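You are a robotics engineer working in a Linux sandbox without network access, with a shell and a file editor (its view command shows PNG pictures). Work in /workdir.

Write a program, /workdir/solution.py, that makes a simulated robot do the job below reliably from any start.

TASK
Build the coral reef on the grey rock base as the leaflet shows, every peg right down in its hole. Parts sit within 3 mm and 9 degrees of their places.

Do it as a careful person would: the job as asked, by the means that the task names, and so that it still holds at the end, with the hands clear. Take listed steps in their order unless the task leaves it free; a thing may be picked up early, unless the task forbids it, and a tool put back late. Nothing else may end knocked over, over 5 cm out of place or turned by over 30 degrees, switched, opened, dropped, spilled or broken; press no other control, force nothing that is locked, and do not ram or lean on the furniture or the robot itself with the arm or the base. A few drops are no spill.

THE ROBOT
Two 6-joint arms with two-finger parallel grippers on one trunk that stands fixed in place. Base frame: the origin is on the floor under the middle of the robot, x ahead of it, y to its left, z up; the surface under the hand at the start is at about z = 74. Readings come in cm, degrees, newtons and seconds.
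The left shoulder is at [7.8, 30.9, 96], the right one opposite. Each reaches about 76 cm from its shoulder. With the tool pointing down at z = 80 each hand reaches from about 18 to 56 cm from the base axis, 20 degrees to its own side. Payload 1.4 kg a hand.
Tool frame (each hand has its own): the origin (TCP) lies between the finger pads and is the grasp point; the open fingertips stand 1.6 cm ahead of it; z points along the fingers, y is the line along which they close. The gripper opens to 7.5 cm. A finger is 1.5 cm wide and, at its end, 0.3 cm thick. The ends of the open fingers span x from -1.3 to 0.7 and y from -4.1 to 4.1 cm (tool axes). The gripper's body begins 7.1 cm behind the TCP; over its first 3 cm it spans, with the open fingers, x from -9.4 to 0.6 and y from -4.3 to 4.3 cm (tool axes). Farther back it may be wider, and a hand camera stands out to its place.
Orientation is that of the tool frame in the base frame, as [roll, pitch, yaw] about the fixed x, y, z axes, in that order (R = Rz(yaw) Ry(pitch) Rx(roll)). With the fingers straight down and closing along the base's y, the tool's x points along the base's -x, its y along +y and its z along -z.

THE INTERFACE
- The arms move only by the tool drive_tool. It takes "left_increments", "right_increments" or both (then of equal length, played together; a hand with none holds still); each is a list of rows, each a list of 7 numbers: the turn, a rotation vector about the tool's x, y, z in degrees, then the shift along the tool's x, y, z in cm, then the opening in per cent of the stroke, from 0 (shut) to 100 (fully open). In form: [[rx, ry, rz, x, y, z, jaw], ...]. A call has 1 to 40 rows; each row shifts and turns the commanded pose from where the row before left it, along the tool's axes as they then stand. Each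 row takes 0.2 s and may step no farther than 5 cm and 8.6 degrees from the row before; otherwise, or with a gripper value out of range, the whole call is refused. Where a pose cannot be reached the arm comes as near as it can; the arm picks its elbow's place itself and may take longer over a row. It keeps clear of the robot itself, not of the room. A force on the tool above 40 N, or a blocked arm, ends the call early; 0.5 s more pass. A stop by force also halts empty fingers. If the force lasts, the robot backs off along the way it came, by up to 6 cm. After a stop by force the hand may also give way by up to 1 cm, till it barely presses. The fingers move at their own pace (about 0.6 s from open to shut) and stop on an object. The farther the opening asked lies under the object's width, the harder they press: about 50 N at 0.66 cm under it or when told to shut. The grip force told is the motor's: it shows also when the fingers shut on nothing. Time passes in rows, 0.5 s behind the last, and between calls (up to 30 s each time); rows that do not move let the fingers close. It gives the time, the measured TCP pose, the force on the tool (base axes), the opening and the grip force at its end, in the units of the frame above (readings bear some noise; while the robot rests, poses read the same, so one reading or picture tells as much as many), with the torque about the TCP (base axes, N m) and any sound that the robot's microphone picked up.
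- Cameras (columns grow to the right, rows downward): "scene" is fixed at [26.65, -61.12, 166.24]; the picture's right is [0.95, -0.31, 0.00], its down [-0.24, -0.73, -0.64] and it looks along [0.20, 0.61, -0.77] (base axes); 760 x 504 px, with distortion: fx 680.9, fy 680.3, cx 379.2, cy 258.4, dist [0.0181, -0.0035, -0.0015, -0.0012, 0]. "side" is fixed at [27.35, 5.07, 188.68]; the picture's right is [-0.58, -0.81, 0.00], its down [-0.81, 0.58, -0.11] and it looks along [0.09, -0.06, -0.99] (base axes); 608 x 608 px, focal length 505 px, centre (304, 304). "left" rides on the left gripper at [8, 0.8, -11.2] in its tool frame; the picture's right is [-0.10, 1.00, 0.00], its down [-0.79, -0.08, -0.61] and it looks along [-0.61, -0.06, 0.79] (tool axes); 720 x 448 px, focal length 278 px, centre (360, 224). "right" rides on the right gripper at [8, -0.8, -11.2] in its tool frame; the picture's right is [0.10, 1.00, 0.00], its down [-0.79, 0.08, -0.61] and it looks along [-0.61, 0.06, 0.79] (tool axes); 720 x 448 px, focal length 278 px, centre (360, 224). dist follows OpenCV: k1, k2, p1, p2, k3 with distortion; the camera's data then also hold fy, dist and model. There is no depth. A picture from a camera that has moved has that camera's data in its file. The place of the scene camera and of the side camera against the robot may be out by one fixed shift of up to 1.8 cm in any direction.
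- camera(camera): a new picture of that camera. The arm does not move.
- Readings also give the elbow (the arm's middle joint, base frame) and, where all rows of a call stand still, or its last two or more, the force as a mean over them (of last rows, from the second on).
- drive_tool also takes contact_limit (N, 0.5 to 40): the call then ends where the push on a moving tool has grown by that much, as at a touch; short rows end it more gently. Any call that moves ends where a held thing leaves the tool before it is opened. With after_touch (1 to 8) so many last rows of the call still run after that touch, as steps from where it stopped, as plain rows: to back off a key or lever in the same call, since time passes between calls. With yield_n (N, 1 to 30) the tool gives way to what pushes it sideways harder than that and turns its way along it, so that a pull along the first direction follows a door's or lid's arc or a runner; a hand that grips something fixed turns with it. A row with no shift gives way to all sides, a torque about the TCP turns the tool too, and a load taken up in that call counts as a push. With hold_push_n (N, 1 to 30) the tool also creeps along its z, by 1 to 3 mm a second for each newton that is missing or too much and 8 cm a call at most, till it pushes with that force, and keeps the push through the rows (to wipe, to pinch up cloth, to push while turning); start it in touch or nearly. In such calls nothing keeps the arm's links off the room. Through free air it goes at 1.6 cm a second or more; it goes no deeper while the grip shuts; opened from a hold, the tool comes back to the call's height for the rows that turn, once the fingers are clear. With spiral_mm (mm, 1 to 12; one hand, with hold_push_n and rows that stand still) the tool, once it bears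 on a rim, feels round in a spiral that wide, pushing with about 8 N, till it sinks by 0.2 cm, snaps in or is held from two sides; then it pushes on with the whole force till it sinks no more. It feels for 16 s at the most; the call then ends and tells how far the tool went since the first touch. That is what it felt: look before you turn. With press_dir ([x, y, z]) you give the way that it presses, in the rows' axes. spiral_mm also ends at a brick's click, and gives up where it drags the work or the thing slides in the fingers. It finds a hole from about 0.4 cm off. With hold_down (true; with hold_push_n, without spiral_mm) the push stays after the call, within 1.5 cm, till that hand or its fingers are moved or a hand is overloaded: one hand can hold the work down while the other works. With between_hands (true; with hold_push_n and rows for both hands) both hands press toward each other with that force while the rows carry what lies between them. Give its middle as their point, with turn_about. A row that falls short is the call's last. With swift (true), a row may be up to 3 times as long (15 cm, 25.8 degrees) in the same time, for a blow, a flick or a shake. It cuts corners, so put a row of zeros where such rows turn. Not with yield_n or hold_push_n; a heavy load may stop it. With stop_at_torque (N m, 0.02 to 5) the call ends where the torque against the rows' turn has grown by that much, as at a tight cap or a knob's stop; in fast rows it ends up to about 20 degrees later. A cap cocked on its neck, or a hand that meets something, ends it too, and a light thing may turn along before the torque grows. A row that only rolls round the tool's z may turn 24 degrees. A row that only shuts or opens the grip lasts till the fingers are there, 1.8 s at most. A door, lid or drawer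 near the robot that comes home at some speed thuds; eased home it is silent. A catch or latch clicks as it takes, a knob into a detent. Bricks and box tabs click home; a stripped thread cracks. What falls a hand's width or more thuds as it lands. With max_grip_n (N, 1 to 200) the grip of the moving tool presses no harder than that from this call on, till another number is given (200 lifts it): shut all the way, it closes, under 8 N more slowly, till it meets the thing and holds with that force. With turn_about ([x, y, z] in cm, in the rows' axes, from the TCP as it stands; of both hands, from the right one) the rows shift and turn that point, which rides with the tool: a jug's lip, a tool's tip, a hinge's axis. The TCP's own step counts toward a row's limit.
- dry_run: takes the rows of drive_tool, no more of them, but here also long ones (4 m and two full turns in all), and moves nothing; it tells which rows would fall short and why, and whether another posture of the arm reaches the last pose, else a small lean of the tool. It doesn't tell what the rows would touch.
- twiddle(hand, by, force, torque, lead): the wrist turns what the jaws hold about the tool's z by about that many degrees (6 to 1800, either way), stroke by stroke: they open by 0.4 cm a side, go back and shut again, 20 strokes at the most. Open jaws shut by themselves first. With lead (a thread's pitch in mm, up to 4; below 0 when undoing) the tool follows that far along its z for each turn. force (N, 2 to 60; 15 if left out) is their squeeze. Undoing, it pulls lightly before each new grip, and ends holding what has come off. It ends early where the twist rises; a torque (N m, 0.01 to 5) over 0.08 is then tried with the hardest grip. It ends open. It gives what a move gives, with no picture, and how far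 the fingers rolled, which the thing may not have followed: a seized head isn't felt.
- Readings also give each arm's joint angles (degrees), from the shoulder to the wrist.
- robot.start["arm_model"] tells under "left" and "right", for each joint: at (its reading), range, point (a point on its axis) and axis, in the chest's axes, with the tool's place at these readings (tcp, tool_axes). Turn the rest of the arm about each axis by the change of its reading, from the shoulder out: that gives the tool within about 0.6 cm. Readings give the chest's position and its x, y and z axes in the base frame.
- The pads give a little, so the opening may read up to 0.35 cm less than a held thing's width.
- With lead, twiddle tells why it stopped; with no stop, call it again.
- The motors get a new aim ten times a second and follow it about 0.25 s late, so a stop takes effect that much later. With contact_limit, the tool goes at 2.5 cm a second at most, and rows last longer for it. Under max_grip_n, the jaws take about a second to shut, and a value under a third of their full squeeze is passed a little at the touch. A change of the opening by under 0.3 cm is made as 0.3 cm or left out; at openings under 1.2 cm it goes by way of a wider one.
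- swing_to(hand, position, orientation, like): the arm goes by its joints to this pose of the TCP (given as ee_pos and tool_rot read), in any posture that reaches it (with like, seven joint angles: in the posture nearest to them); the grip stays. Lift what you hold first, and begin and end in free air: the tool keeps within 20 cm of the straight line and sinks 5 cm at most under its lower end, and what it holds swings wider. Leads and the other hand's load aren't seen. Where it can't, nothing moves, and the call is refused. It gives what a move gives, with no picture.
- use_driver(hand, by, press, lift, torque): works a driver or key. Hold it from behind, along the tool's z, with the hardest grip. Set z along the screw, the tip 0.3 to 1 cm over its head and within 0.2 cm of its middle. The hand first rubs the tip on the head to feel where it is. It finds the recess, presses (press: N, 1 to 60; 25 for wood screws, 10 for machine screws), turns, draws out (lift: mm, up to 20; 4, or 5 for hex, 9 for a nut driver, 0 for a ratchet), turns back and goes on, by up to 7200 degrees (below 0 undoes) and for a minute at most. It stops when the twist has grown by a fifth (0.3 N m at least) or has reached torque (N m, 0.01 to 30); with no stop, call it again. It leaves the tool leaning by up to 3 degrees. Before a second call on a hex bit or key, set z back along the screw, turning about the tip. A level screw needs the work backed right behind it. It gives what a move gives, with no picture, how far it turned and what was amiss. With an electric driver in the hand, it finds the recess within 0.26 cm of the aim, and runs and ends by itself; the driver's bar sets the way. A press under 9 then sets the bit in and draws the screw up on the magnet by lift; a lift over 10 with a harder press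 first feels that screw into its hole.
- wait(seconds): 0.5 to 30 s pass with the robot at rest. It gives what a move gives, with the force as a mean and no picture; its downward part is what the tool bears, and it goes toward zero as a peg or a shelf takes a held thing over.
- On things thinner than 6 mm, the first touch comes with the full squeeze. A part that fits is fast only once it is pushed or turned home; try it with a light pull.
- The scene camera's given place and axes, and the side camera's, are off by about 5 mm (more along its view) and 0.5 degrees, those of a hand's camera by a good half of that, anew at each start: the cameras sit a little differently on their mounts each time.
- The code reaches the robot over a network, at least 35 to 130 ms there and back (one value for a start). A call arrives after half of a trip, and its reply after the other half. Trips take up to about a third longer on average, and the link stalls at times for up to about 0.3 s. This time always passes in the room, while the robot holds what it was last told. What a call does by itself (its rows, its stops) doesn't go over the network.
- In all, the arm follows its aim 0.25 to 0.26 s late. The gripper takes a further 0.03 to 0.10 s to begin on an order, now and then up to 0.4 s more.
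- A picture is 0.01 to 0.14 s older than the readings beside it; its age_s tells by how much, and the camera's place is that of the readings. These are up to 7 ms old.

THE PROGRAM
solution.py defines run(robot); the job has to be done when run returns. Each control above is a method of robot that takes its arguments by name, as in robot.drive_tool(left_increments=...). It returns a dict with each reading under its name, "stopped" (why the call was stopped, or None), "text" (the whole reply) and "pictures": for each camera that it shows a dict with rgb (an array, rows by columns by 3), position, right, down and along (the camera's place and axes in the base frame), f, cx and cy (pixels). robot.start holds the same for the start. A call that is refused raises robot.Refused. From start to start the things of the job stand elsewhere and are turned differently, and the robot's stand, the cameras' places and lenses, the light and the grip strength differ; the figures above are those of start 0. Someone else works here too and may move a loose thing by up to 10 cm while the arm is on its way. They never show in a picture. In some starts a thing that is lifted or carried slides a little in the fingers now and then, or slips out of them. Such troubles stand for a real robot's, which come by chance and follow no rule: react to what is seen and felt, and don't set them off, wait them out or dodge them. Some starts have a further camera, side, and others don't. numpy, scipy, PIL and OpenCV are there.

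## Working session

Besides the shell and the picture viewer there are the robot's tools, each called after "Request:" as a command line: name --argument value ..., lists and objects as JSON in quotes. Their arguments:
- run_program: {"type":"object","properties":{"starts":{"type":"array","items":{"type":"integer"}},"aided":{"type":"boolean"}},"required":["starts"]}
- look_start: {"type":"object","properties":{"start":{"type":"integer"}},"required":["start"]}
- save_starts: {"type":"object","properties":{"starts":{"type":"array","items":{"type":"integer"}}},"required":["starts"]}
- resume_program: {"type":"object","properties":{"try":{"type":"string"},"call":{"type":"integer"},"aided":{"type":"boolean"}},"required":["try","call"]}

Start 0 reads:
time: 0.0
left_ee_pos: [27.93, 43.77, 100.56]
left_tool_rot: [179.3, 0.1, -179.9]
left_force: [-0.1, -0.1, 0.5]
left_ft_torque: [-0.05, 0.01, 0.0]
left_grip_width: 7.49
left_gripper_force: 0.0
left_joint angles: [-27.3, 5.3, 0.0, 93.2, 81.1, 90.5, -27.2]
left_elbow: [9.9, 32.01, 122.3]
right_ee_pos: [24.23, -48.46, 97.51]
right_tool_rot: [-179.2, 0.1, 179.8]
right_force: [-0.5, 0.6, 0.6]
right_ft_torque: [-0.05, 0.01, -0.03]
right_grip_width: 7.49
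right_gripper_force: 0.1
right_joint angles: [-38.9, 3.8, 0.0, 101.7, 73.9, 90.6, -38.7]
right_elbow: [8.91, -32.41, 122.3]
chest position: [0.01, 0.0, 96.02]
chest axes: [[1.0, 0.0, 0.0], [0.0, 1.0, 0.0], [0.0, 0.0, 1.0]]
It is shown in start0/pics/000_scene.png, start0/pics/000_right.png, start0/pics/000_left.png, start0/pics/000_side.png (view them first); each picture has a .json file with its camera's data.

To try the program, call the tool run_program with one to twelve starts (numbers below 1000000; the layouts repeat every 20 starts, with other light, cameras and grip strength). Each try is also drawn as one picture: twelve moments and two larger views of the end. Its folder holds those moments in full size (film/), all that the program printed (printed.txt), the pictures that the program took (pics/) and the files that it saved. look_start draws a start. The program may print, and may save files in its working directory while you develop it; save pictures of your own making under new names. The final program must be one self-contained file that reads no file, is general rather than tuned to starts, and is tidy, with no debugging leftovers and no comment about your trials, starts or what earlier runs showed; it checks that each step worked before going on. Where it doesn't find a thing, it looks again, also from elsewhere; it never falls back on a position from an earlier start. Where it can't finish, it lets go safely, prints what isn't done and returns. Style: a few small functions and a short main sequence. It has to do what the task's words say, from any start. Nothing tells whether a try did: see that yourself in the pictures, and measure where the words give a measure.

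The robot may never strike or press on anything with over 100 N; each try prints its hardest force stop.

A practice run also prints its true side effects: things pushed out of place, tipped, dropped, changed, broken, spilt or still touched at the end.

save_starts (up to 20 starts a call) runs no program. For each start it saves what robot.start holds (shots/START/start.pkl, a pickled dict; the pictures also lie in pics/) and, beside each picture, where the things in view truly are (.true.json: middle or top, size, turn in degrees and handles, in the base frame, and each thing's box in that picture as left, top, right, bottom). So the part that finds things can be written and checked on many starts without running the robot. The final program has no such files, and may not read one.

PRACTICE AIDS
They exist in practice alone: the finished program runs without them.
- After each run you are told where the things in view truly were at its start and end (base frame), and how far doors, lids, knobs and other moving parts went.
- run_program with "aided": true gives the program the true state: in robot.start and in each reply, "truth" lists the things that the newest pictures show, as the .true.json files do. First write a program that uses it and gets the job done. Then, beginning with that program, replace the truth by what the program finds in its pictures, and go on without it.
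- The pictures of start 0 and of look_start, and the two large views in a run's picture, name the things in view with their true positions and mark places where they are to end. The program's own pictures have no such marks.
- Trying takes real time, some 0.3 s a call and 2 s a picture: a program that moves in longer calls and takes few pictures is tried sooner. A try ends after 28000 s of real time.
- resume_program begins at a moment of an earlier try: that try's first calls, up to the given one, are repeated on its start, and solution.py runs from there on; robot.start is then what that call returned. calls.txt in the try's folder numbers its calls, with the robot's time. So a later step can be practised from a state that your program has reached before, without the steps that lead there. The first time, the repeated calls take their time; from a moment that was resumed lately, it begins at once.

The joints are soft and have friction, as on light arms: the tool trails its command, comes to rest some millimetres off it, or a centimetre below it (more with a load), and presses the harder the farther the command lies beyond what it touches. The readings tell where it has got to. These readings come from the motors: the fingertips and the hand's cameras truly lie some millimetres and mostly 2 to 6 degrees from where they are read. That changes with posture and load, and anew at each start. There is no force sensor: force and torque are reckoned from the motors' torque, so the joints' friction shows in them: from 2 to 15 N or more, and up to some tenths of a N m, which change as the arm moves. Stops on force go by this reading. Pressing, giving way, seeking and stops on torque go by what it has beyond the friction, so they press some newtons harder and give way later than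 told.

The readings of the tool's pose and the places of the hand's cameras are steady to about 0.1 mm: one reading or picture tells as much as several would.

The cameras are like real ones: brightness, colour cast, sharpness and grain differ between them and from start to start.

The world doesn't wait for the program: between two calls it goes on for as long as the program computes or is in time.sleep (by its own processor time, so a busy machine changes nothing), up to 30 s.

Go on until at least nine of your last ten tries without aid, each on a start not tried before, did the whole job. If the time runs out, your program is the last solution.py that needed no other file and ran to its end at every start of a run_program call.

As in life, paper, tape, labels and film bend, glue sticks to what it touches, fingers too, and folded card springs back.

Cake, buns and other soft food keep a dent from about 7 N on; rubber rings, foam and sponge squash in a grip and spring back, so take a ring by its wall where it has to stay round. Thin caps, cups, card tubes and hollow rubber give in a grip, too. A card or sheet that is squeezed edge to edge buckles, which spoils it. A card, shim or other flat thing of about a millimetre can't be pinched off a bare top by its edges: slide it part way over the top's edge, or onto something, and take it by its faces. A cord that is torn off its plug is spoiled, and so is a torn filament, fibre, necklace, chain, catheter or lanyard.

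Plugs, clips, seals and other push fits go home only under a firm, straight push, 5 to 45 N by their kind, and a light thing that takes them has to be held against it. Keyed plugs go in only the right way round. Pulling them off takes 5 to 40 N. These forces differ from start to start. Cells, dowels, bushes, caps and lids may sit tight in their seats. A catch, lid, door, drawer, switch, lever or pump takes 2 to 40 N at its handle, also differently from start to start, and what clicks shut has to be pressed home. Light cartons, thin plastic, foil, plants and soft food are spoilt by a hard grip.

```bash
cd /workdir; ls -laR . | head -50; cat start0/pics/*.json; nproc; free -g; python3 -V; pip list 2>/dev/null
```

```text
.:
total 16
drwxr-xr-x  4 agent agent 4096 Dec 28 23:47 .
drwxr-xr-x 22 root  root  4096 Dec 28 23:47 ..
drwxr-xr-x  2 agent agent 4096 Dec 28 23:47 pics
drwxr-xr-x  3 agent agent 4096 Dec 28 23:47 start0

./pics:
total 8
drwxr-xr-x 2 agent agent 4096 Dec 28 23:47 .
drwxr-xr-x 4 agent agent 4096 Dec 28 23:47 ..

./start0:
total 12
drwxr-xr-x 3 agent agent 4096 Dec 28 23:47 .
drwxr-xr-x 4 agent agent 4096 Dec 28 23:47 ..
drwxr-xr-x 2 agent agent 4096 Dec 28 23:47 pics

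./start0/pics:
total 2080
drwxr-xr-x 2 agent agent   4096 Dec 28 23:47 .
drwxr-xr-x 3 agent agent   4096 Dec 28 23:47 ..
-rw-r--r-- 1 agent agent    194 Jan  1  1970 000_left.json
-rw-r--r-- 1 agent agent 466825 Jan  1  1970 000_left.png
-rw-r--r-- 1 agent agent    197 Jan  1  1970 000_right.json
-rw-r--r-- 1 agent agent 414983 Jan  1  1970 000_right.png
-rw-r--r-- 1 agent agent    276 Jan  1  1970 000_scene.json
-rw-r--r-- 1 agent agent 573008 Jan  1  1970 000_scene.png
-rw-r--r-- 1 agent agent    195 Jan  1  1970 000_side.json
-rw-r--r-- 1 agent agent 644918 Jan  1  1970 000_side.png
{"position": [19.92, 44.41, 111.73], "right": [0.0958, 0.9953, 0.0131], "down": [0.7857, -0.0838, 0.613], "along": [0.6111, -0.0484, -0.79], "f": 277.8, "cx": 360.0, "cy": 224.0, "age_s": 0.054}{"position": [16.14, -49.04, 108.64], "right": [-0.0949, 0.9954, -0.012], "down": [0.7861, 0.0823, 0.6126], "along": [0.6108, 0.0488, -0.7903], "f": 277.8, "cx": 360.0, "cy": 224.0, "age_s": 0.038}{"position": [26.65, -61.12, 166.24], "right": [0.9515, -0.3077, 0.0], "down": [-0.2367, -0.7321, -0.6387], "along": [0.1965, 0.6078, -0.7694], "f": 680.9, "cx": 379.2, "cy": 258.4, "fy": 680.3, "dist": [0.0181, -0.0035, -0.0015, -0.0012, 0], "model": "radial", "age_s": 0.03}{"position": [27.35, 5.07, 188.68], "right": [-0.5796, -0.8149, 0.0], "down": [-0.8098, 0.576, -0.1119], "along": [0.0912, -0.0649, -0.9937], "f": 505.1, "cx": 304.0, "cy": 304.0, "age_s": 0.031}2
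               total        used        free      shared  buff/cache   available
Mem:               3           0           3           0           0           3
Swap:              0           0           0
Python 3.13.15
```

View /workdir/start0/pics/000_scene.png

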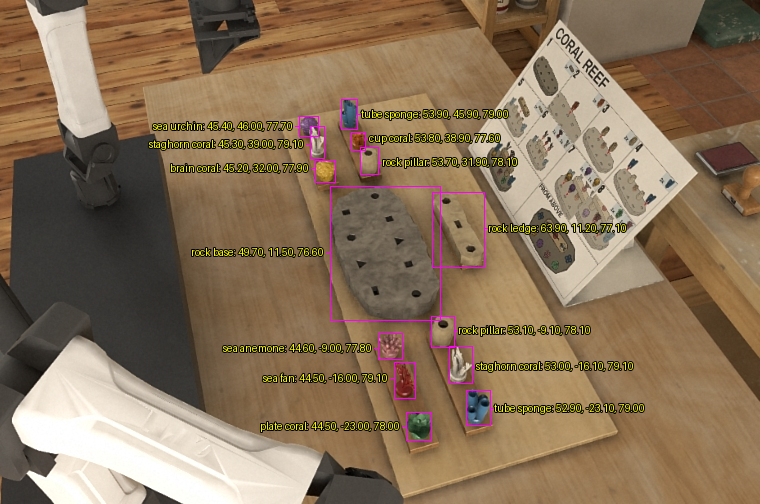

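View /workdir/start0/pics/000_right.png

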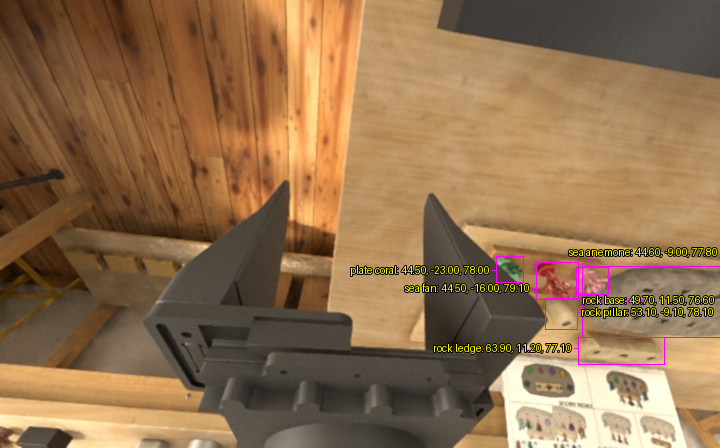

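View /workdir/start0/pics/000_left.png

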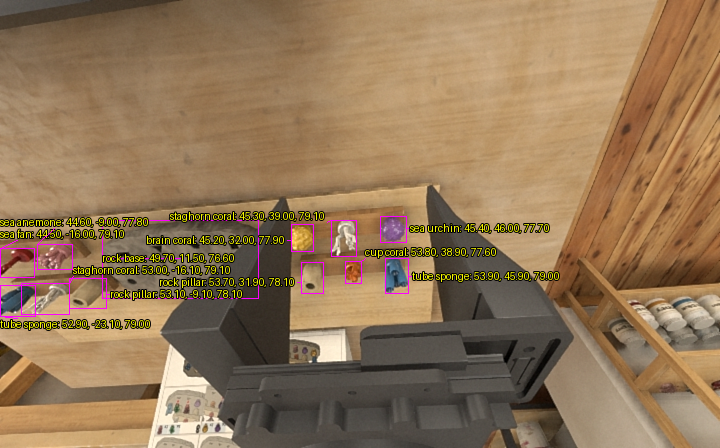

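View /workdir/start0/pics/000_side.png

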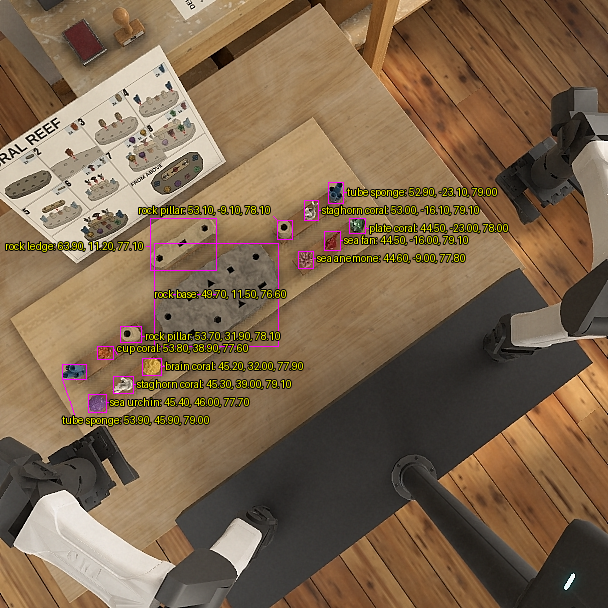

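Request:
save_starts --starts '[0,1,2,3,4,5,6,7,8,9,10,11,12,13,14,15,16,17,18,19]'

```text
shots/0: start.pkl, pics/000_scene.true.json, pics/000_right.true.json, pics/000_left.true.json, pics/000_side.true.json
shots/1: start.pkl, pics/000_scene.true.json, pics/000_right.true.json, pics/000_left.true.json, pics/000_side.true.json
shots/2: start.pkl, pics/000_scene.true.json, pics/000_right.true.json, pics/000_left.true.json, pics/000_side.true.json
shots/3: start.pkl, pics/000_scene.true.json, pics/000_right.true.json, pics/000_left.true.json, pics/000_side.true.json
shots/4: start.pkl, pics/000_scene.true.json, pics/000_right.true.json, pics/000_left.true.json, pics/000_side.true.json
shots/5: start.pkl, pics/000_scene.true.json, pics/000_right.true.json, pics/000_left.true.json, pics/000_side.true.json
shots/6: start.pkl, pics/000_scene.true.json, pics/000_right.true.json, pics/000_left.true.json, pics/000_side.true.json
shots/7: start.pkl, pics/000_scene.true.json, pics/000_right.true.json, pics/000_left.true.json, pics/000_side.true.json
shots/8: start.pkl, pics/000_scene.true.json, pics/000_right.true.json, pics/000_left.true.json, pics/000_side.true.json
shots/9: start.pkl, pics/000_scene.true.json, pics/000_right.true.json, pics/000_left.true.json, pics/000_side.true.json
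shots/10: start.pkl, pics/000_scene.true.json, pics/000_right.true.json, pics/000_left.true.json, pics/000_side.true.json
shots/11: start.pkl, pics/000_scene.true.json, pics/000_right.true.json, pics/000_left.true.json, pics/000_side.true.json
shots/12: start.pkl, pics/000_scene.true.json, pics/000_right.true.json, pics/000_left.true.json, pics/000_side.true.json
shots/13: start.pkl, pics/000_scene.true.json, pics/000_right.true.json, pics/000_left.true.json, pics/000_side.true.json
shots/14: start.pkl, pics/000_scene.true.json, pics/000_right.true.json, pics/000_left.true.json, pics/000_side.true.json
shots/15: start.pkl, pics/000_scene.true.json, pics/000_right.true.json, pics/000_left.true.json, pics/000_side.true.json
shots/16: start.pkl, pics/000_scene.true.json, pics/000_right.true.json, pics/000_left.true.json, pics/000_side.true.json
shots/17: start.pkl, pics/000_scene.true.json, pics/000_right.true.json, pics/000_left.true.json, pics/000_side.true.json
shots/18: start.pkl, pics/000_scene.true.json, pics/000_right.true.json, pics/000_left.true.json, pics/000_side.true.json
shots/19: start.pkl, pics/000_scene.true.json, pics/000_right.true.json, pics/000_left.true.json, pics/000_side.true.json
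```

```bash
cd /workdir; ls -la shots/0 shots/0/pics; cat shots/0/pics/000_scene.true.json; python3 -c "
import pickle
d=pickle.load(open('shots/0/start.pkl','rb'))
for k,v in d.items():
    if k=='pictures':
        for c,p in v.items(): print(c,{a:(b.shape if a=='rgb' else b) for a,b in p.items()})
    else: print(k,repr(v))
"; python3 -c "
import numpy, scipy, cv2, PIL; print(numpy.__version__, scipy.__version__, cv2.__version__, PIL.__version__)"; python3 -c "import matplotlib" ; python3 -c "import torch"; python3 -c "import sklearn"; which gcc g++ cc; lscpu | head -40
```

```text
shots/0:
total 4116
drwxr-xr-x  3 agent agent    4096 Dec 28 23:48 .
drwxr-xr-x 22 agent agent    4096 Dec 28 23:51 ..
drwxr-xr-x  2 agent agent    4096 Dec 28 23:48 pics
-rw-r--r--  1 agent agent 4198571 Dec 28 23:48 start.pkl

shots/0/pics:
total 2100
drwxr-xr-x 2 agent agent   4096 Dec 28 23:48 .
drwxr-xr-x 3 agent agent   4096 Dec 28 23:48 ..
-rw-r--r-- 1 agent agent    194 Jan  1  1970 000_left.json
-rw-r--r-- 1 agent agent 471853 Jan  1  1970 000_left.png
-rw-r--r-- 1 agent agent   2233 Jan  1  1970 000_left.true.json
-rw-r--r-- 1 agent agent    197 Jan  1  1970 000_right.json
-rw-r--r-- 1 agent agent 430635 Jan  1  1970 000_right.png
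-rw-r--r-- 1 agent agent   2070 Jan  1  1970 000_right.true.json
-rw-r--r-- 1 agent agent    276 Jan  1  1970 000_scene.json
-rw-r--r-- 1 agent agent 569233 Jan  1  1970 000_scene.png
-rw-r--r-- 1 agent agent   2301 Jan  1  1970 000_scene.true.json
-rw-r--r-- 1 agent agent    195 Jan  1  1970 000_side.json
-rw-r--r-- 1 agent agent 628079 Jan  1  1970 000_side.png
-rw-r--r-- 1 agent agent   2298 Jan  1  1970 000_side.true.json
{"time_s": 0.0, "things": [{"name": "rock base", "centre": [49.7, 11.5, 76.6], "size": [29.5, 15.6, 2.8], "yaw": -91.0, "tilt": 0, "foot_top_z": [75.2, 78.0], "box": [330, 186, 440, 320]}, {"name": "cup coral", "centre": [53.8, 38.9, 77.6], "size": [2.8, 2.8, 4.4], "yaw": -61.0, "tilt": 0, "foot_top_z": [75.4, 79.8], "box": [351, 132, 365, 150]}, {"name": "tube sponge", "centre": [53.9, 45.9, 79.0], "size": [3.7, 3.4, 7.2], "yaw": -106.0, "tilt": 0, "foot_top_z": [75.4, 82.6], "box": [341, 99, 357, 129]}, {"name": "tube sponge", "centre": [52.9, -23.1, 79.0], "size": [3.7, 3.4, 7.2], "yaw": -91.0, "tilt": 0, "foot_top_z": [75.4, 82.6], "box": [466, 390, 490, 425]}, {"name": "staghorn coral", "centre": [45.3, 39.0, 79.1], "size": [3.7, 2.6, 7.4], "yaw": -66.0, "tilt": 0, "foot_top_z": [75.4, 82.8], "box": [310, 126, 324, 158]}, {"name": "staghorn coral", "centre": [53.0, -16.1, 79.1], "size": [3.7, 2.6, 7.4], "yaw": -76.0, "tilt": 0, "foot_top_z": [75.4, 82.8], "box": [449, 346, 472, 383]}, {"name": "sea fan", "centre": [44.5, -16.0, 79.1], "size": [5.2, 2.6, 7.4], "yaw": -81.0, "tilt": 0, "foot_top_z": [75.4, 82.8], "box": [394, 362, 415, 398]}, {"name": "brain coral", "centre": [45.2, 32.0, 77.9], "size": [3.9, 3.9, 5.1], "yaw": -91.0, "tilt": 0, "foot_top_z": [75.4, 80.5], "box": [315, 160, 335, 182]}, {"name": "sea urchin", "centre": [45.4, 46.0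, 77.7], "size": [3.9, 3.8, 4.6], "yaw": -111.0, "tilt": 0, "foot_top_z": [75.4, 80.0], "box": [299, 116, 318, 136]}, {"name": "sea anemone", "centre": [44.6, -9.0, 77.8], "size": [3.2, 3.7, 4.9], "yaw": -116.0, "tilt": 0, "foot_top_z": [75.4, 80.3], "box": [378, 333, 402, 359]}, {"name": "plate coral", "centre": [44.5, -23.0, 78.0], "size": [3.9, 3.5, 5.2], "yaw": -71.0, "tilt": 0, "foot_top_z": [75.4, 80.6], "box": [406, 412, 431, 440]}, {"name": "rock pillar", "centre": [53.7, 31.9, 78.1], "size": [3.6, 3.6, 5.4], "yaw": -76.0, "tilt": 0, "foot_top_z": [75.4, 80.8], "box": [360, 147, 378, 174]}, {"name": "rock pillar", "centre": [53.1, -9.1, 78.1], "size": [3.6, 3.6, 5.4], "yaw": -121.0, "tilt": 0, "foot_top_z": [75.4, 80.8], "box": [431, 316, 454, 347]}, {"name": "rock ledge", "centre": [63.9, 11.2, 77.1], "size": [16.8, 4.4, 3.3], "yaw": -91.0, "tilt": 0, "foot_top_z": [75.5, 78.8], "box": [432, 192, 484, 267]}]}stopped None
text 'time: 0.0\nleft_ee_pos: [27.93, 43.77, 100.56]\nleft_tool_rot: [179.3, 0.1, -179.9]\nleft_force: [-0.1, -0.1, 0.5]\nleft_ft_torque: [-0.05, 0.01, 0.0]\nleft_grip_width: 7.49\nleft_gripper_force: 0.0\nleft_joint angles: [-27.3, 5.3, 0.0, 93.2, 81.1, 90.5, -27.2]\nleft_elbow: [9.9, 32.01, 122.3]\nright_ee_pos: [24.23, -48.46, 97.51]\nright_tool_rot: [-179.2, 0.1, 179.8]\nright_force: [-0.5, 0.6, 0.6]\nright_ft_torque: [-0.05, 0.01, -0.03]\nright_grip_width: 7.49\nright_gripper_force: 0.1\nright_joint angles: [-38.9, 3.8, 0.0, 101.7, 73.9, 90.6, -38.7]\nright_elbow: [8.91, -32.41, 122.3]\nchest position: [0.01, 0.0, 96.02]\nchest axes: [[1.0, 0.0, 0.0], [0.0, 1.0, 0.0], [0.0, 0.0, 1.0]]'
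time 0.0
left_ee_pos [27.93, 43.77, 100.56]
left_tool_rot [179.3, 0.1, -179.9]
left_force [-0.1, -0.1, 0.5]
left_ft_torque [-0.05, 0.01, 0.0]
left_grip_width 7.49
left_gripper_force 0.0
left_joint angles [-27.3, 5.3, 0.0, 93.2, 81.1, 90.5, -27.2]
left_elbow [9.9, 32.01, 122.3]
right_ee_pos [24.23, -48.46, 97.51]
right_tool_rot [-179.2, 0.1, 179.8]
right_force [-0.5, 0.6, 0.6]
right_ft_torque [-0.05, 0.01, -0.03]
right_grip_width 7.49
right_gripper_force 0.1
right_joint angles [-38.9, 3.8, 0.0, 101.7, 73.9, 90.6, -38.7]
right_elbow [8.91, -32.41, 122.3]
chest position [0.01, 0.0, 96.02]
chest axes [[1.0, 0.0, 0.0], [0.0, 1.0, 0.0], [0.0, 0.0, 1.0]]
scene {'position': array([ 26.65, -61.12, 166.24]), 'right': array([ 0.9515, -0.3077,  0.    ]), 'down': array([-0.2367, -0.7321, -0.6387]), 'along': array([ 0.1965,  0.6078, -0.7694]), 'f': 680.9, 'cx': 379.2, 'cy': 258.4, 'fy': 680.3, 'dist': array([ 0.0181, -0.0035, -0.0015, -0.0012,  0.    ]), 'model': 'radial', 'age_s': 0.03, 'rgb': (504, 760, 3)}
right {'position': array([ 16.14, -49.04, 108.64]), 'right': array([-0.0949,  0.9954, -0.012 ]), 'down': array([0.7861, 0.0823, 0.6126]), 'along': array([ 0.6108,  0.0488, -0.7903]), 'f': 277.8, 'cx': 360.0, 'cy': 224.0, 'age_s': 0.038, 'rgb': (448, 720, 3)}
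left {'position': array([ 19.92,  44.41, 111.73]), 'right': array([0.0958, 0.9953, 0.0131]), 'down': array([ 0.7857, -0.0838,  0.613 ]), 'along': array([ 0.6111, -0.0484, -0.79  ]), 'f': 277.8, 'cx': 360.0, 'cy': 224.0, 'age_s': 0.054, 'rgb': (448, 720, 3)}
side {'position': array([ 27.35,   5.07, 188.68]), 'right': array([-0.5796, -0.8149,  0.    ]), 'down': array([-0.8098,  0.576 , -0.1119]), 'along': array([ 0.0912, -0.0649, -0.9937]), 'f': 505.1, 'cx': 304.0, 'cy': 304.0, 'age_s': 0.031, 'rgb': (608, 608, 3)}
arm_model {'left': {'at': [-27.3, 5.25, 0.0, 93.23, 81.11, 90.53, -27.23], 'range': [[-148.0, 173.0], [-88.0, 118.0], [0.0, 0.0], [2.0, 175.0], [-88.0, 88.0], [2.0, 178.0], [-118.0, 118.0]], 'point': [[6.0, 30.0, -4.09], [7.78, 30.92, 0.0], [7.78, 30.92, 0.0], [9.93, 32.02, 26.29], [32.24, 43.54, 28.61], [35.8, 45.38, 21.24], [32.3, 43.61, 17.68]], 'axis': [[0.0, 0.0, -1.0], [-0.4587, 0.8886, 0.0], [0.0, 0.0, 0.0], [-0.4587, 0.8886, 0.0], [-0.4587, 0.8886, 0.0], [0.8886, 0.4587, 0.0072], [-0.0021, -0.0115, 0.9999]], 'slides': [False, False, False, False, False, False, False], 'tcp': [27.93, 43.76, 4.57], 'tool_axes': [[-1.0, -0.0012, -0.0021], [-0.0012, 0.9999, 0.0115], [0.0021, 0.0115, -0.9999]]}, 'right': {'at': [-38.92, 3.82, 0.0, 101.73, 73.89, 90.55, -38.75], 'range': [[-148.0, 173.0], [-88.0, 118.0], [0.0, 0.0], [2.0, 175.0], [-88.0, 88.0], [2.0, 178.0], [-118.0, 118.0]], 'point': [[6.0, -30.0, -4.09], [7.56, -31.25, 0.0], [7.56, -31.25, 0.0], [8.93, -32.36, 26.34], [28.54, -48.2, 25.55], [31.67, -50.73, 18.19], [28.6, -48.29, 14.62]], 'axis': [[0.0, 0.0, 1.0], [0.6282, 0.778, 0.0], [0.0, 0.0, 0.0], [0.6282, 0.778, 0.0], [0.6282, 0.778, 0.0], [-0.778, 0.6282, -0.0098], [0.0016, -0.0137, -0.9999]], 'slides': [False, False, False, False, False, False, False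], 'tcp': [24.22, -48.46, 1.52], 'tool_axes': [[-1.0, 0.0031, -0.0016], [0.0031, 0.9999, -0.0137], [0.0016, -0.0137, -0.9999]]}}
2.3.5 1.16.1 4.12.0 12.3.0Traceback (most recent call last):
  File "<string>", line 1, in <module>
    import matplotlib
ModuleNotFoundError: No module named 'matplotlib'
Traceback (most recent call last):
  File "<string>", line 1, in <module>
    import torch
ModuleNotFoundError: No module named 'torch'
Traceback (most recent call last):
  File "<string>", line 1, in <module>
    import sklearn
ModuleNotFoundError: No module named 'sklearn'
which: no gcc in (/usr/local/sbin:/usr/local/bin:/usr/sbin:/usr/bin:/sbin:/bin)
which: no g++ in (/usr/local/sbin:/usr/local/bin:/usr/sbin:/usr/bin:/sbin:/bin)
which: no cc in (/usr/local/sbin:/usr/local/bin:/usr/sbin:/usr/bin:/sbin:/bin)
bash: lscpu: command not found
```

View /workdir/v/sc0.png

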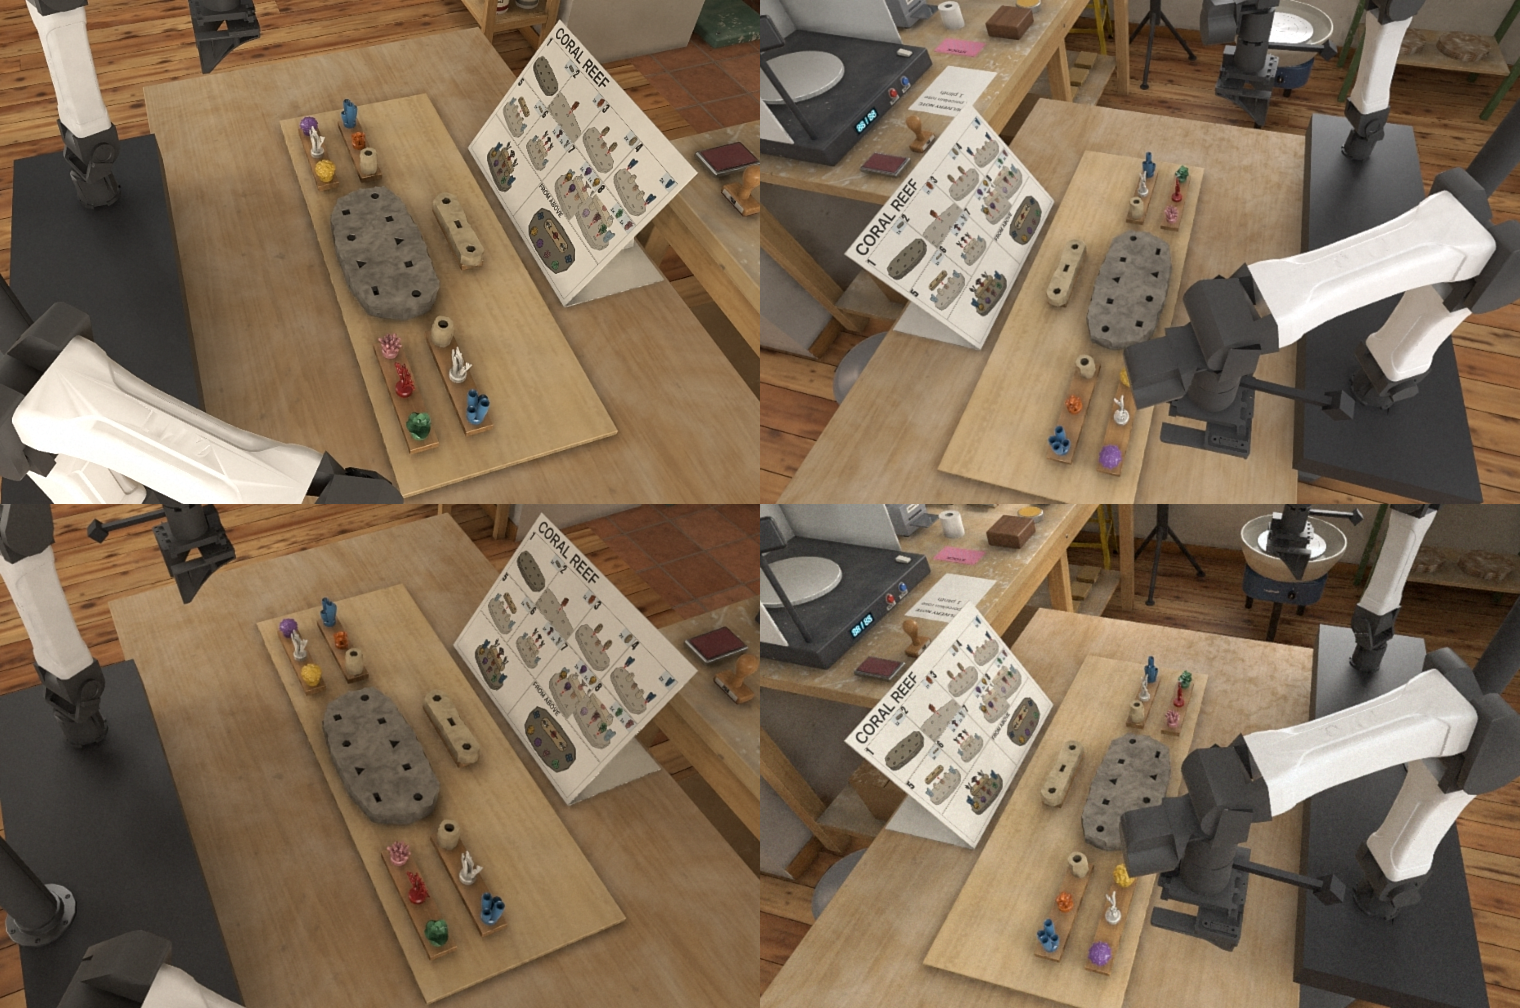

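View /workdir/v/b.png

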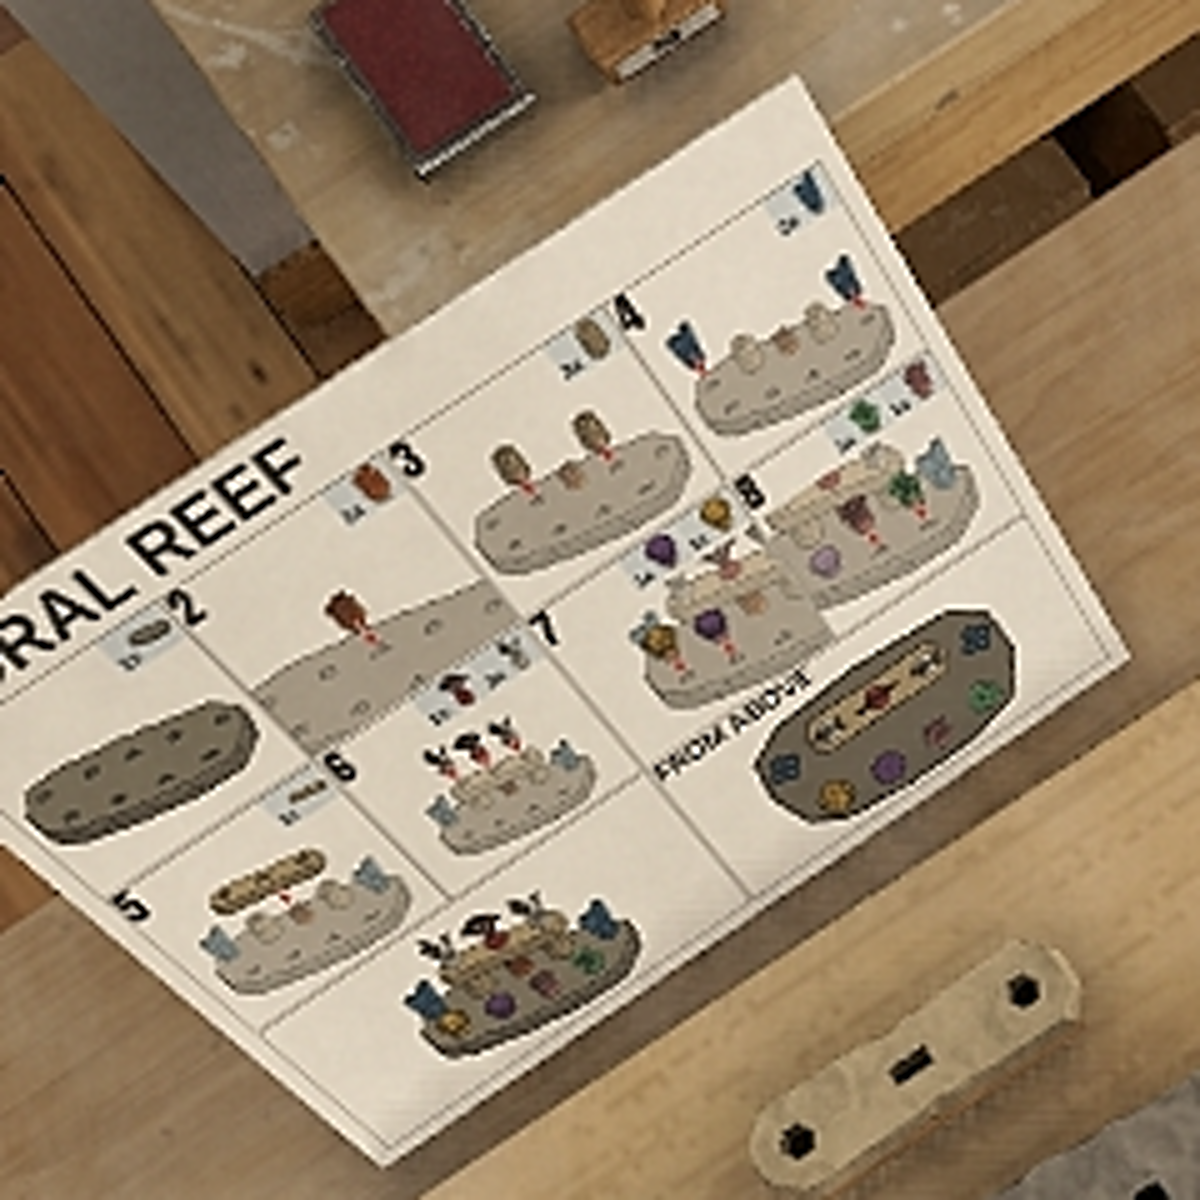

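```bash
cd /workdir; cat > tab.py <<'E'
import json,glob,numpy as np,pickle
for s in range(20):
    T={}
    for f in glob.glob(f'shots/{s}/pics/*.true.json'):
        for t in json.load(open(f))['things']:
            T[(t['name'],tuple(t['centre']))]=t
    b=[t for t in T.values() if t['name']=='rock base'][0]
    d=pickle.load(open(f'shots/{s}/start.pkl','rb'))
    print(s,'base',b['centre'],b['yaw'],b['size'],b['foot_top_z'],len(T),'cams',list(d['pictures']),d['pictures']['scene']['position'],d['left_ee_pos'],d['right_ee_pos'],d['chest position'])
    a=np.radians(b['yaw']);R=np.array([[np.cos(a),np.sin(a)],[-np.sin(a),np.cos(a)]])
    o=''
    for k in sorted(T,key=lambda k:(k[0],k[1][1])):
        t=T[k]
        if t['name']=='rock base':continue
        p=R@(np.array(t['centre'][:2])-b['centre'][:2])
        o+=f"{t['name'].replace('rock ','').replace('sea ','')[:5]}({p[0]:.1f},{p[1]:.1f},{t['yaw']-b['yaw']:.0f}) "
    print('    ',o)
E
python3 tab.py
```

```text
0 base [49.7, 11.5, 76.6] -91.0 [29.5, 15.6, 2.8] [75.2, 78.0] 14 cams ['scene', 'right', 'left', 'side'] [ 26.65 -61.12 166.24] [27.93, 43.77, 100.56] [24.23, -48.46, 97.51] [0.01, 0.0, 96.02]
     brain(-20.4,-4.9,0) cup c(-27.5,3.6,30) plate(34.6,-4.6,20) ledge(0.1,14.2,0) pilla(20.5,3.8,-30) pilla(-20.5,3.6,15) anemo(20.6,-4.7,-25) fan(27.6,-4.7,10) urchi(-34.4,-4.9,-20) stagh(27.5,3.8,15) stagh(-27.4,-4.9,25) tube (34.5,3.8,0) tube (-34.5,3.6,-15) 
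1 base [50.0, 13.8, 76.6] -89.0 [29.5, 15.6, 2.8] [75.2, 78.0] 14 cams ['scene', 'right', 'left', 'side'] [ 35.73  66.96 156.35] [27.39, 44.99, 97.57] [29.75, -16.37, 103.02] [0.01, 0.0, 95.99]
     brain(-20.4,-4.7,0) cup c(-27.4,3.8,30) plate(34.6,-4.8,20) ledge(0.1,14.2,0) pilla(20.6,3.6,-30) pilla(-20.4,3.8,15) anemo(20.6,-4.9,-25) fan(27.6,-4.9,10) urchi(-34.4,-4.7,-20) stagh(27.6,3.6,15) stagh(-27.4,-4.7,25) tube (34.6,3.6,0) tube (-34.4,3.8,-15) 
2 base [49.9, 13.5, 76.6] -91.0 [29.5, 15.6, 2.8] [75.2, 78.0] 14 cams ['scene', 'right', 'left', 'side'] [ 22.43 -52.63 170.52] [27.41, 44.76, 97.71] [25.05, -47.8, 97.61] [-0.0, 0.0, 95.99]
     brain(-20.4,-4.8,0) cup c(-27.4,3.7,30) plate(34.6,-4.9,20) ledge(0.2,14.2,0) pilla(20.5,3.6,-30) pilla(-20.4,3.7,15) anemo(20.6,-4.9,-25) fan(27.6,-4.9,10) urchi(-34.4,-4.7,-20) stagh(27.5,3.6,15) stagh(-27.4,-4.8,25) tube (34.5,3.6,0) tube (-34.4,3.8,-15) 
3 base [50.6, 11.9, 76.6] -90.0 [29.5, 15.6, 2.8] [75.2, 78.0] 14 cams ['scene', 'right', 'left', 'side'] [ 32.61  72.12 157.7 ] [27.79, 44.0, 97.42] [24.38, -48.22, 97.47] [0.01, -0.01, 96.0]
     brain(-20.4,-4.9,0) cup c(-27.5,3.6,30) plate(34.6,-4.7,20) ledge(0.0,14.2,0) pilla(20.5,3.8,-30) pilla(-20.5,3.6,15) anemo(20.6,-4.7,-25) fan(27.6,-4.7,10) urchi(-34.4,-4.9,-20) stagh(27.5,3.8,15) stagh(-27.4,-4.9,25) tube (34.5,3.8,0) tube (-34.5,3.6,-15) 
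4 base [50.3, 12.3, 76.6] -89.0 [29.5, 15.6, 2.8] [75.2, 78.0] 14 cams ['scene', 'right', 'left', 'side'] [ 18.29 -60.96 163.29] [27.79, 44.32, 97.6] [24.62, -48.1, 101.63] [0.0, -0.0, 95.99]
     brain(-20.5,-4.6,0) cup c(-27.4,4.0,30) plate(34.5,-5.0,20) ledge(0.1,14.2,0) pilla(20.6,3.5,-30) pilla(-20.4,3.9,15) anemo(20.5,-5.0,-25) fan(27.5,-5.0,10) urchi(-34.5,-4.5,-20) stagh(27.6,3.5,15) stagh(-27.5,-4.5,25) tube (34.6,3.4,0) tube (-34.4,4.0,-15) 
5 base [49.4, 14.1, 76.6] -89.0 [29.5, 15.6, 2.8] [75.2, 78.0] 14 cams ['scene', 'right', 'left', 'side'] [ 34.28  75.54 148.67] [27.41, 44.99, 97.71] [33.88, -20.15, 97.67] [0.01, 0.01, 95.98]
     brain(-20.4,-4.7,0) cup c(-27.4,3.7,30) plate(34.6,-4.7,20) ledge(0.0,14.2,0) pilla(20.6,3.7,-30) pilla(-20.4,3.8,15) anemo(20.5,-4.8,-25) fan(27.5,-4.8,10) urchi(-34.4,-4.8,-20) stagh(27.6,3.7,15) stagh(-27.4,-4.8,25) tube (34.6,3.7,0) tube (-34.4,3.7,-15) 
6 base [49.5, 12.9, 76.6] -90.0 [29.5, 15.6, 2.8] [75.2, 78.0] 14 cams ['scene', 'right', 'left', 'side'] [  9.54 -64.21 201.19] [27.53, 44.32, 97.49] [24.62, -47.93, 97.58] [0.01, 0.0, 96.01]
     brain(-20.4,-4.7,0) cup c(-27.4,3.9,30) plate(34.6,-5.0,20) ledge(0.2,14.2,0) pilla(20.6,3.5,-30) pilla(-20.4,3.8,15) anemo(20.6,-5.0,-25) fan(27.6,-5.0,10) urchi(-34.4,-4.6,-20) stagh(27.6,3.5,15) stagh(-27.4,-4.6,25) tube (34.6,3.4,0) tube (-34.4,3.9,-15) 
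7 base [49.1, 12.1, 76.6] -91.0 [29.5, 15.6, 2.8] [75.2, 78.0] 14 cams ['scene', 'right', 'left', 'side'] [  0.35 -47.68 163.91] [27.76, 43.92, 97.45] [24.38, -48.28, 97.8] [0.0, 0.0, 95.98]
     brain(-20.4,-4.9,0) cup c(-27.4,3.6,30) plate(34.6,-4.7,20) ledge(0.1,14.2,0) pilla(20.6,3.8,-30) pilla(-20.4,3.6,15) anemo(20.6,-4.7,-25) fan(27.6,-4.7,10) urchi(-34.4,-4.8,-20) stagh(27.6,3.8,15) stagh(-27.4,-4.9,25) tube (34.6,3.8,0) tube (-34.4,3.7,-15) 
8 base [49.8, 14.2, 76.6] -89.0 [29.5, 15.6, 2.8] [75.2, 78.0] 14 cams ['scene', 'right', 'left', 'side'] [ 27.48 -65.6  161.83] [26.96, 44.97, 97.45] [25.27, -47.54, 100.02] [0.0, 0.0, 96.0]
     brain(-20.4,-4.8,0) cup c(-27.4,3.7,30) plate(34.6,-4.6,20) ledge(0.0,14.2,0) pilla(20.6,3.7,-30) pilla(-20.4,3.7,15) anemo(20.6,-4.8,-25) fan(27.6,-4.7,10) urchi(-34.4,-4.9,-20) stagh(27.6,3.8,15) stagh(-27.4,-4.8,25) tube (34.6,3.8,0) tube (-34.4,3.6,-15) 
9 base [49.7, 12.0, 76.6] -91.0 [29.5, 15.6, 2.8] [75.2, 78.0] 14 cams ['scene', 'right', 'left', 'side'] [ 16.78  75.05 189.85] [27.81, 44.16, 97.57] [32.72, -22.02, 97.68] [0.01, 0.01, 96.0]
     brain(-20.5,-4.8,0) cup c(-27.5,3.7,30) plate(34.5,-4.9,20) ledge(0.1,14.2,0) pilla(20.5,3.7,-30) pilla(-20.5,3.7,15) anemo(20.5,-4.8,-25) fan(27.5,-4.9,10) urchi(-34.5,-4.7,-20) stagh(27.5,3.6,15) stagh(-27.5,-4.8,25) tube (34.5,3.6,0) tube (-34.5,3.8,-15) 
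10 base [49.1, 12.1, 76.6] -90.0 [29.5, 15.6, 2.8] [75.2, 78.0] 14 cams ['scene', 'right', 'left', 'side'] [  6.49 -42.21 170.98] [27.99, 44.27, 97.61] [24.6, -48.24, 101.57] [0.01, -0.01, 96.01]
     brain(-20.5,-4.9,0) cup c(-27.5,3.6,30) plate(34.6,-4.6,20) ledge(0.0,14.2,0) pilla(20.5,3.8,-30) pilla(-20.5,3.6,15) anemo(20.5,-4.7,-25) fan(27.5,-4.6,10) urchi(-34.5,-4.9,-20) stagh(27.5,3.9,15) stagh(-27.5,-4.9,25) tube (34.5,3.9,0) tube (-34.5,3.6,-15) 
11 base [49.4, 11.7, 76.6] -89.0 [29.5, 15.6, 2.8] [75.2, 78.0] 14 cams ['scene', 'right', 'left', 'side'] [ 18.91  80.21 185.64] [27.86, 43.91, 102.22] [27.92, -18.26, 102.04] [0.01, -0.01, 96.0]
     brain(-20.5,-4.8,0) cup c(-27.5,3.7,30) plate(34.5,-4.8,20) ledge(0.0,14.2,0) pilla(20.5,3.6,-30) pilla(-20.5,3.7,15) anemo(20.5,-4.8,-25) fan(27.5,-4.8,10) urchi(-34.5,-4.8,-20) stagh(27.5,3.7,15) stagh(-27.5,-4.8,25) tube (34.5,3.7,0) tube (-34.5,3.7,-15) 
12 base [50.8, 13.0, 76.6] -90.0 [29.5, 15.6, 2.8] [75.2, 78.0] 14 cams ['scene', 'right', 'left', 'side'] [ 56.61  79.33 143.01] [27.24, 44.41, 97.4] [29.16, -16.25, 97.73] [-0.01, 0.02, 96.0]
     brain(-20.5,-4.8,0) cup c(-27.5,3.7,30) plate(34.5,-4.8,20) ledge(0.0,14.2,0) pilla(20.5,3.7,-30) pilla(-20.5,3.7,15) anemo(20.5,-4.8,-25) fan(27.5,-4.8,10) urchi(-34.5,-4.8,-20) stagh(27.5,3.7,15) stagh(-27.5,-4.8,25) tube (34.5,3.7,0) tube (-34.5,3.7,-15) 
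13 base [50.8, 13.0, 76.6] -90.0 [29.5, 15.6, 2.8] [75.2, 78.0] 14 cams ['scene', 'right', 'left', 'side'] [ 31.03  71.41 150.67] [27.4, 44.57, 97.58] [28.93, -16.51, 100.84] [0.01, -0.02, 95.99]
     brain(-20.5,-4.8,0) cup c(-27.5,3.7,30) plate(34.5,-4.8,20) ledge(0.0,14.2,0) pilla(20.5,3.7,-30) pilla(-20.5,3.7,15) anemo(20.5,-4.8,-25) fan(27.5,-4.8,10) urchi(-34.5,-4.8,-20) stagh(27.5,3.7,15) stagh(-27.5,-4.8,25) tube (34.5,3.7,0) tube (-34.5,3.7,-15) 
14 base [48.9, 12.6, 76.6] -90.0 [29.5, 15.6, 2.8] [75.2, 78.0] 14 cams ['scene', 'right', 'left', 'side'] [ 41.57 -54.79 144.89] [27.65, 44.24, 101.73] [27.83, -18.46, 102.13] [0.0, -0.01, 96.02]
     brain(-20.4,-5.0,0) cup c(-27.4,3.5,30) plate(34.6,-4.5,20) ledge(0.0,14.2,0) pilla(20.5,3.9,-30) pilla(-20.4,3.5,15) anemo(20.6,-4.6,-25) fan(27.6,-4.6,10) urchi(-34.4,-5.1,-20) stagh(27.6,3.9,15) stagh(-27.4,-5.0,25) tube (34.5,4.0,0) tube (-34.4,3.4,-15) 
15 base [50.5, 12.0, 76.6] -90.0 [29.5, 15.6, 2.8] [75.2, 78.0] 14 cams ['scene', 'right', 'left', 'side'] [ -2.95 -74.11 216.58] [27.83, 44.22, 97.59] [29.1, -16.36, 97.72] [-0.0, -0.0, 95.99]
     brain(-20.5,-4.8,0) cup c(-27.4,3.8,30) plate(34.6,-4.9,20) ledge(0.1,14.2,0) pilla(20.6,3.6,-30) pilla(-20.4,3.7,15) anemo(20.5,-4.9,-25) fan(27.5,-4.9,10) urchi(-34.5,-4.7,-20) stagh(27.6,3.6,15) stagh(-27.5,-4.7,25) tube (34.6,3.6,0) tube (-34.4,3.8,-15) 
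16 base [50.3, 12.2, 76.6] -90.0 [29.5, 15.6, 2.8] [75.2, 78.0] 14 cams ['scene', 'right', 'left', 'side'] [ 37.17  83.67 134.82] [27.76, 44.11, 100.5] [30.16, -14.61, 102.05] [0.01, -0.0, 95.99]
     brain(-20.4,-4.9,0) cup c(-27.4,3.6,30) plate(34.6,-4.6,20) ledge(0.0,14.2,0) pilla(20.6,3.8,-30) pilla(-20.4,3.6,15) anemo(20.6,-4.7,-25) fan(27.6,-4.7,10) urchi(-34.4,-4.9,-20) stagh(27.6,3.8,15) stagh(-27.4,-4.9,25) tube (34.6,3.8,0) tube (-34.4,3.6,-15) 
17 base [50.8, 13.0, 76.6] -90.0 [29.5, 15.6, 2.8] [75.2, 78.0] 14 cams ['scene', 'right', 'left', 'side'] [ 78.37  53.51 159.85] [27.63, 44.78, 97.58] [33.15, -21.4, 97.7] [-0.01, -0.0, 95.99]
     brain(-20.5,-4.8,0) cup c(-27.5,3.7,30) plate(34.5,-4.8,20) ledge(0.0,14.2,0) pilla(20.5,3.7,-30) pilla(-20.5,3.7,15) anemo(20.5,-4.8,-25) fan(27.5,-4.8,10) urchi(-34.5,-4.8,-20) stagh(27.5,3.7,15) stagh(-27.5,-4.8,25) tube (34.5,3.7,0) tube (-34.5,3.7,-15) 
18 base [50.8, 13.0, 76.6] -90.0 [29.5, 15.6, 2.8] [75.2, 78.0] 15 cams ['scene', 'right', 'left', 'side'] [ 15.77  90.19 177.23] [27.59, 44.54, 97.56] [29.64, -14.77, 97.65] [-0.0, -0.01, 95.99]
     brain(-20.5,-4.8,0) cup c(-27.5,3.7,30) plate(34.5,-4.8,20) reef (0.0,6.7,0) ledge(0.0,14.2,0) pilla(20.5,3.7,-30) pilla(-20.5,3.7,15) anemo(20.5,-4.8,-25) fan(27.5,-4.8,10) urchi(-34.5,-4.8,-20) stagh(27.5,3.7,15) stagh(-27.5,-4.8,25) tube (34.5,3.7,0) tube (-34.5,3.7,-15) 
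19 base [50.8, 13.0, 76.6] -90.0 [29.5, 15.6, 2.8] [75.2, 78.0] 14 cams ['scene', 'right', 'left', 'side'] [ 34.51 -35.32 160.16] [27.53, 44.48, 101.28] [29.1, -16.42, 102.59] [-0.02, -0.01, 95.99]
     brain(-20.5,-4.8,0) cup c(-27.5,3.7,30) plate(34.5,-4.8,20) ledge(0.0,14.2,0) pilla(20.5,3.7,-30) pilla(-20.5,3.7,15) anemo(20.5,-4.8,-25) fan(27.5,-4.8,10) urchi(-34.5,-4.8,-20) stagh(27.5,3.7,15) stagh(-27.5,-4.8,25) tube (34.5,3.7,0) tube (-34.5,3.7,-15) 
```

Request:
look_start --start 1

```text
time: 0.0
left_ee_pos: [27.39, 44.99, 97.57]
left_tool_rot: [179.4, -0.1, -180.0]
left_force: [-0.5, -0.5, 0.9]
left_ft_torque: [-0.01, 0.01, 0.0]
left_grip_width: 7.5
left_gripper_force: 0.0
left_joint angles: [-29.9, 5.4, 0.0, 99.9, 74.4, 90.6, -29.8]
left_elbow: [9.91, 32.2, 122.32]
right_ee_pos: [29.75, -16.37, 103.02]
right_tool_rot: [178.6, 2.3, 180.0]
right_force: [-0.1, 0.9, -1.1]
right_ft_torque: [0.01, 0.0, -0.03]
right_grip_width: 7.5
right_gripper_force: 0.0
right_joint angles: [25.7, 7.5, 0.0, 84.8, 85.0, 89.7, 25.6]
right_elbow: [10.9, -27.59, 122.21]
chest position: [0.01, 0.0, 95.99]
chest axes: [[1.0, 0.0, 0.0], [0.0, 1.0, 0.0], [0.0, 0.0, 1.0]]
pictures: runs/002_start1/pics/000_scene.png, runs/002_start1/pics/000_right.png, runs/002_start1/pics/000_left.png, runs/002_start1/pics/000_side.png
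```

View /workdir/runs/002_start1/pics/000_scene.png

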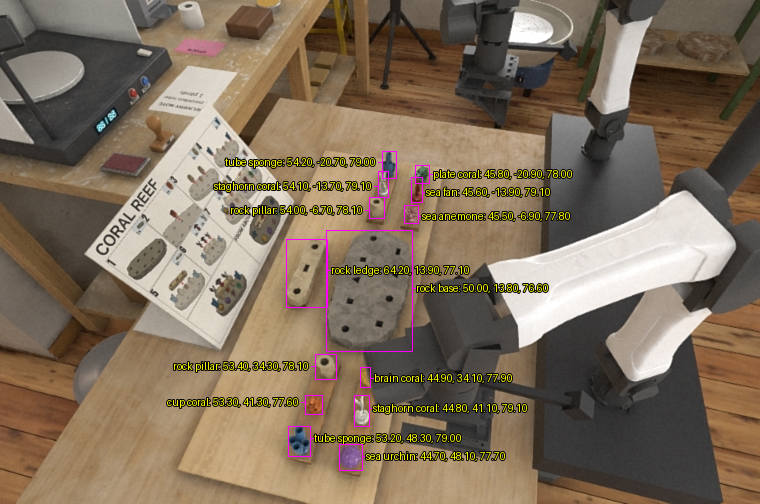

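```bash
cd /workdir; cat shots/18/pics/*.true.json | python3 -c "
import sys,re
s=sys.stdin.read()
print(set(re.findall(r'\{\"name\": \"reef[^}]*\}',s)))"; ls runs; ls runs/*
```

```text
{'{"name": "reef ware board", "centre": [57.5, 13.0, 75.3], "size": [84.0, 33.0, 2.6], "yaw": -90.0, "tilt": 0, "foot_top_z": [74.0, 76.6], "box": [243, 164, 720, 324]}', '{"name": "reef ware board", "centre": [57.5, 13.0, 75.3], "size": [84.0, 33.0, 2.6], "yaw": -90.0, "tilt": 0, "foot_top_z": [74.0, 76.6], "box": [0, 182, 435, 339]}', '{"name": "reef ware board", "centre": [57.5, 13.0, 75.3], "size": [84.0, 33.0, 2.6], "yaw": -90.0, "tilt": 0, "foot_top_z": [74.0, 76.6], "box": [128, 156, 469, 517]}', '{"name": "reef ware board", "centre": [57.5, 13.0, 75.3], "size": [84.0, 33.0, 2.6], "yaw": -90.0, "tilt": 0, "foot_top_z": [74.0, 76.6], "box": [21, 107, 435, 594]}'}
002_start1
pics
```

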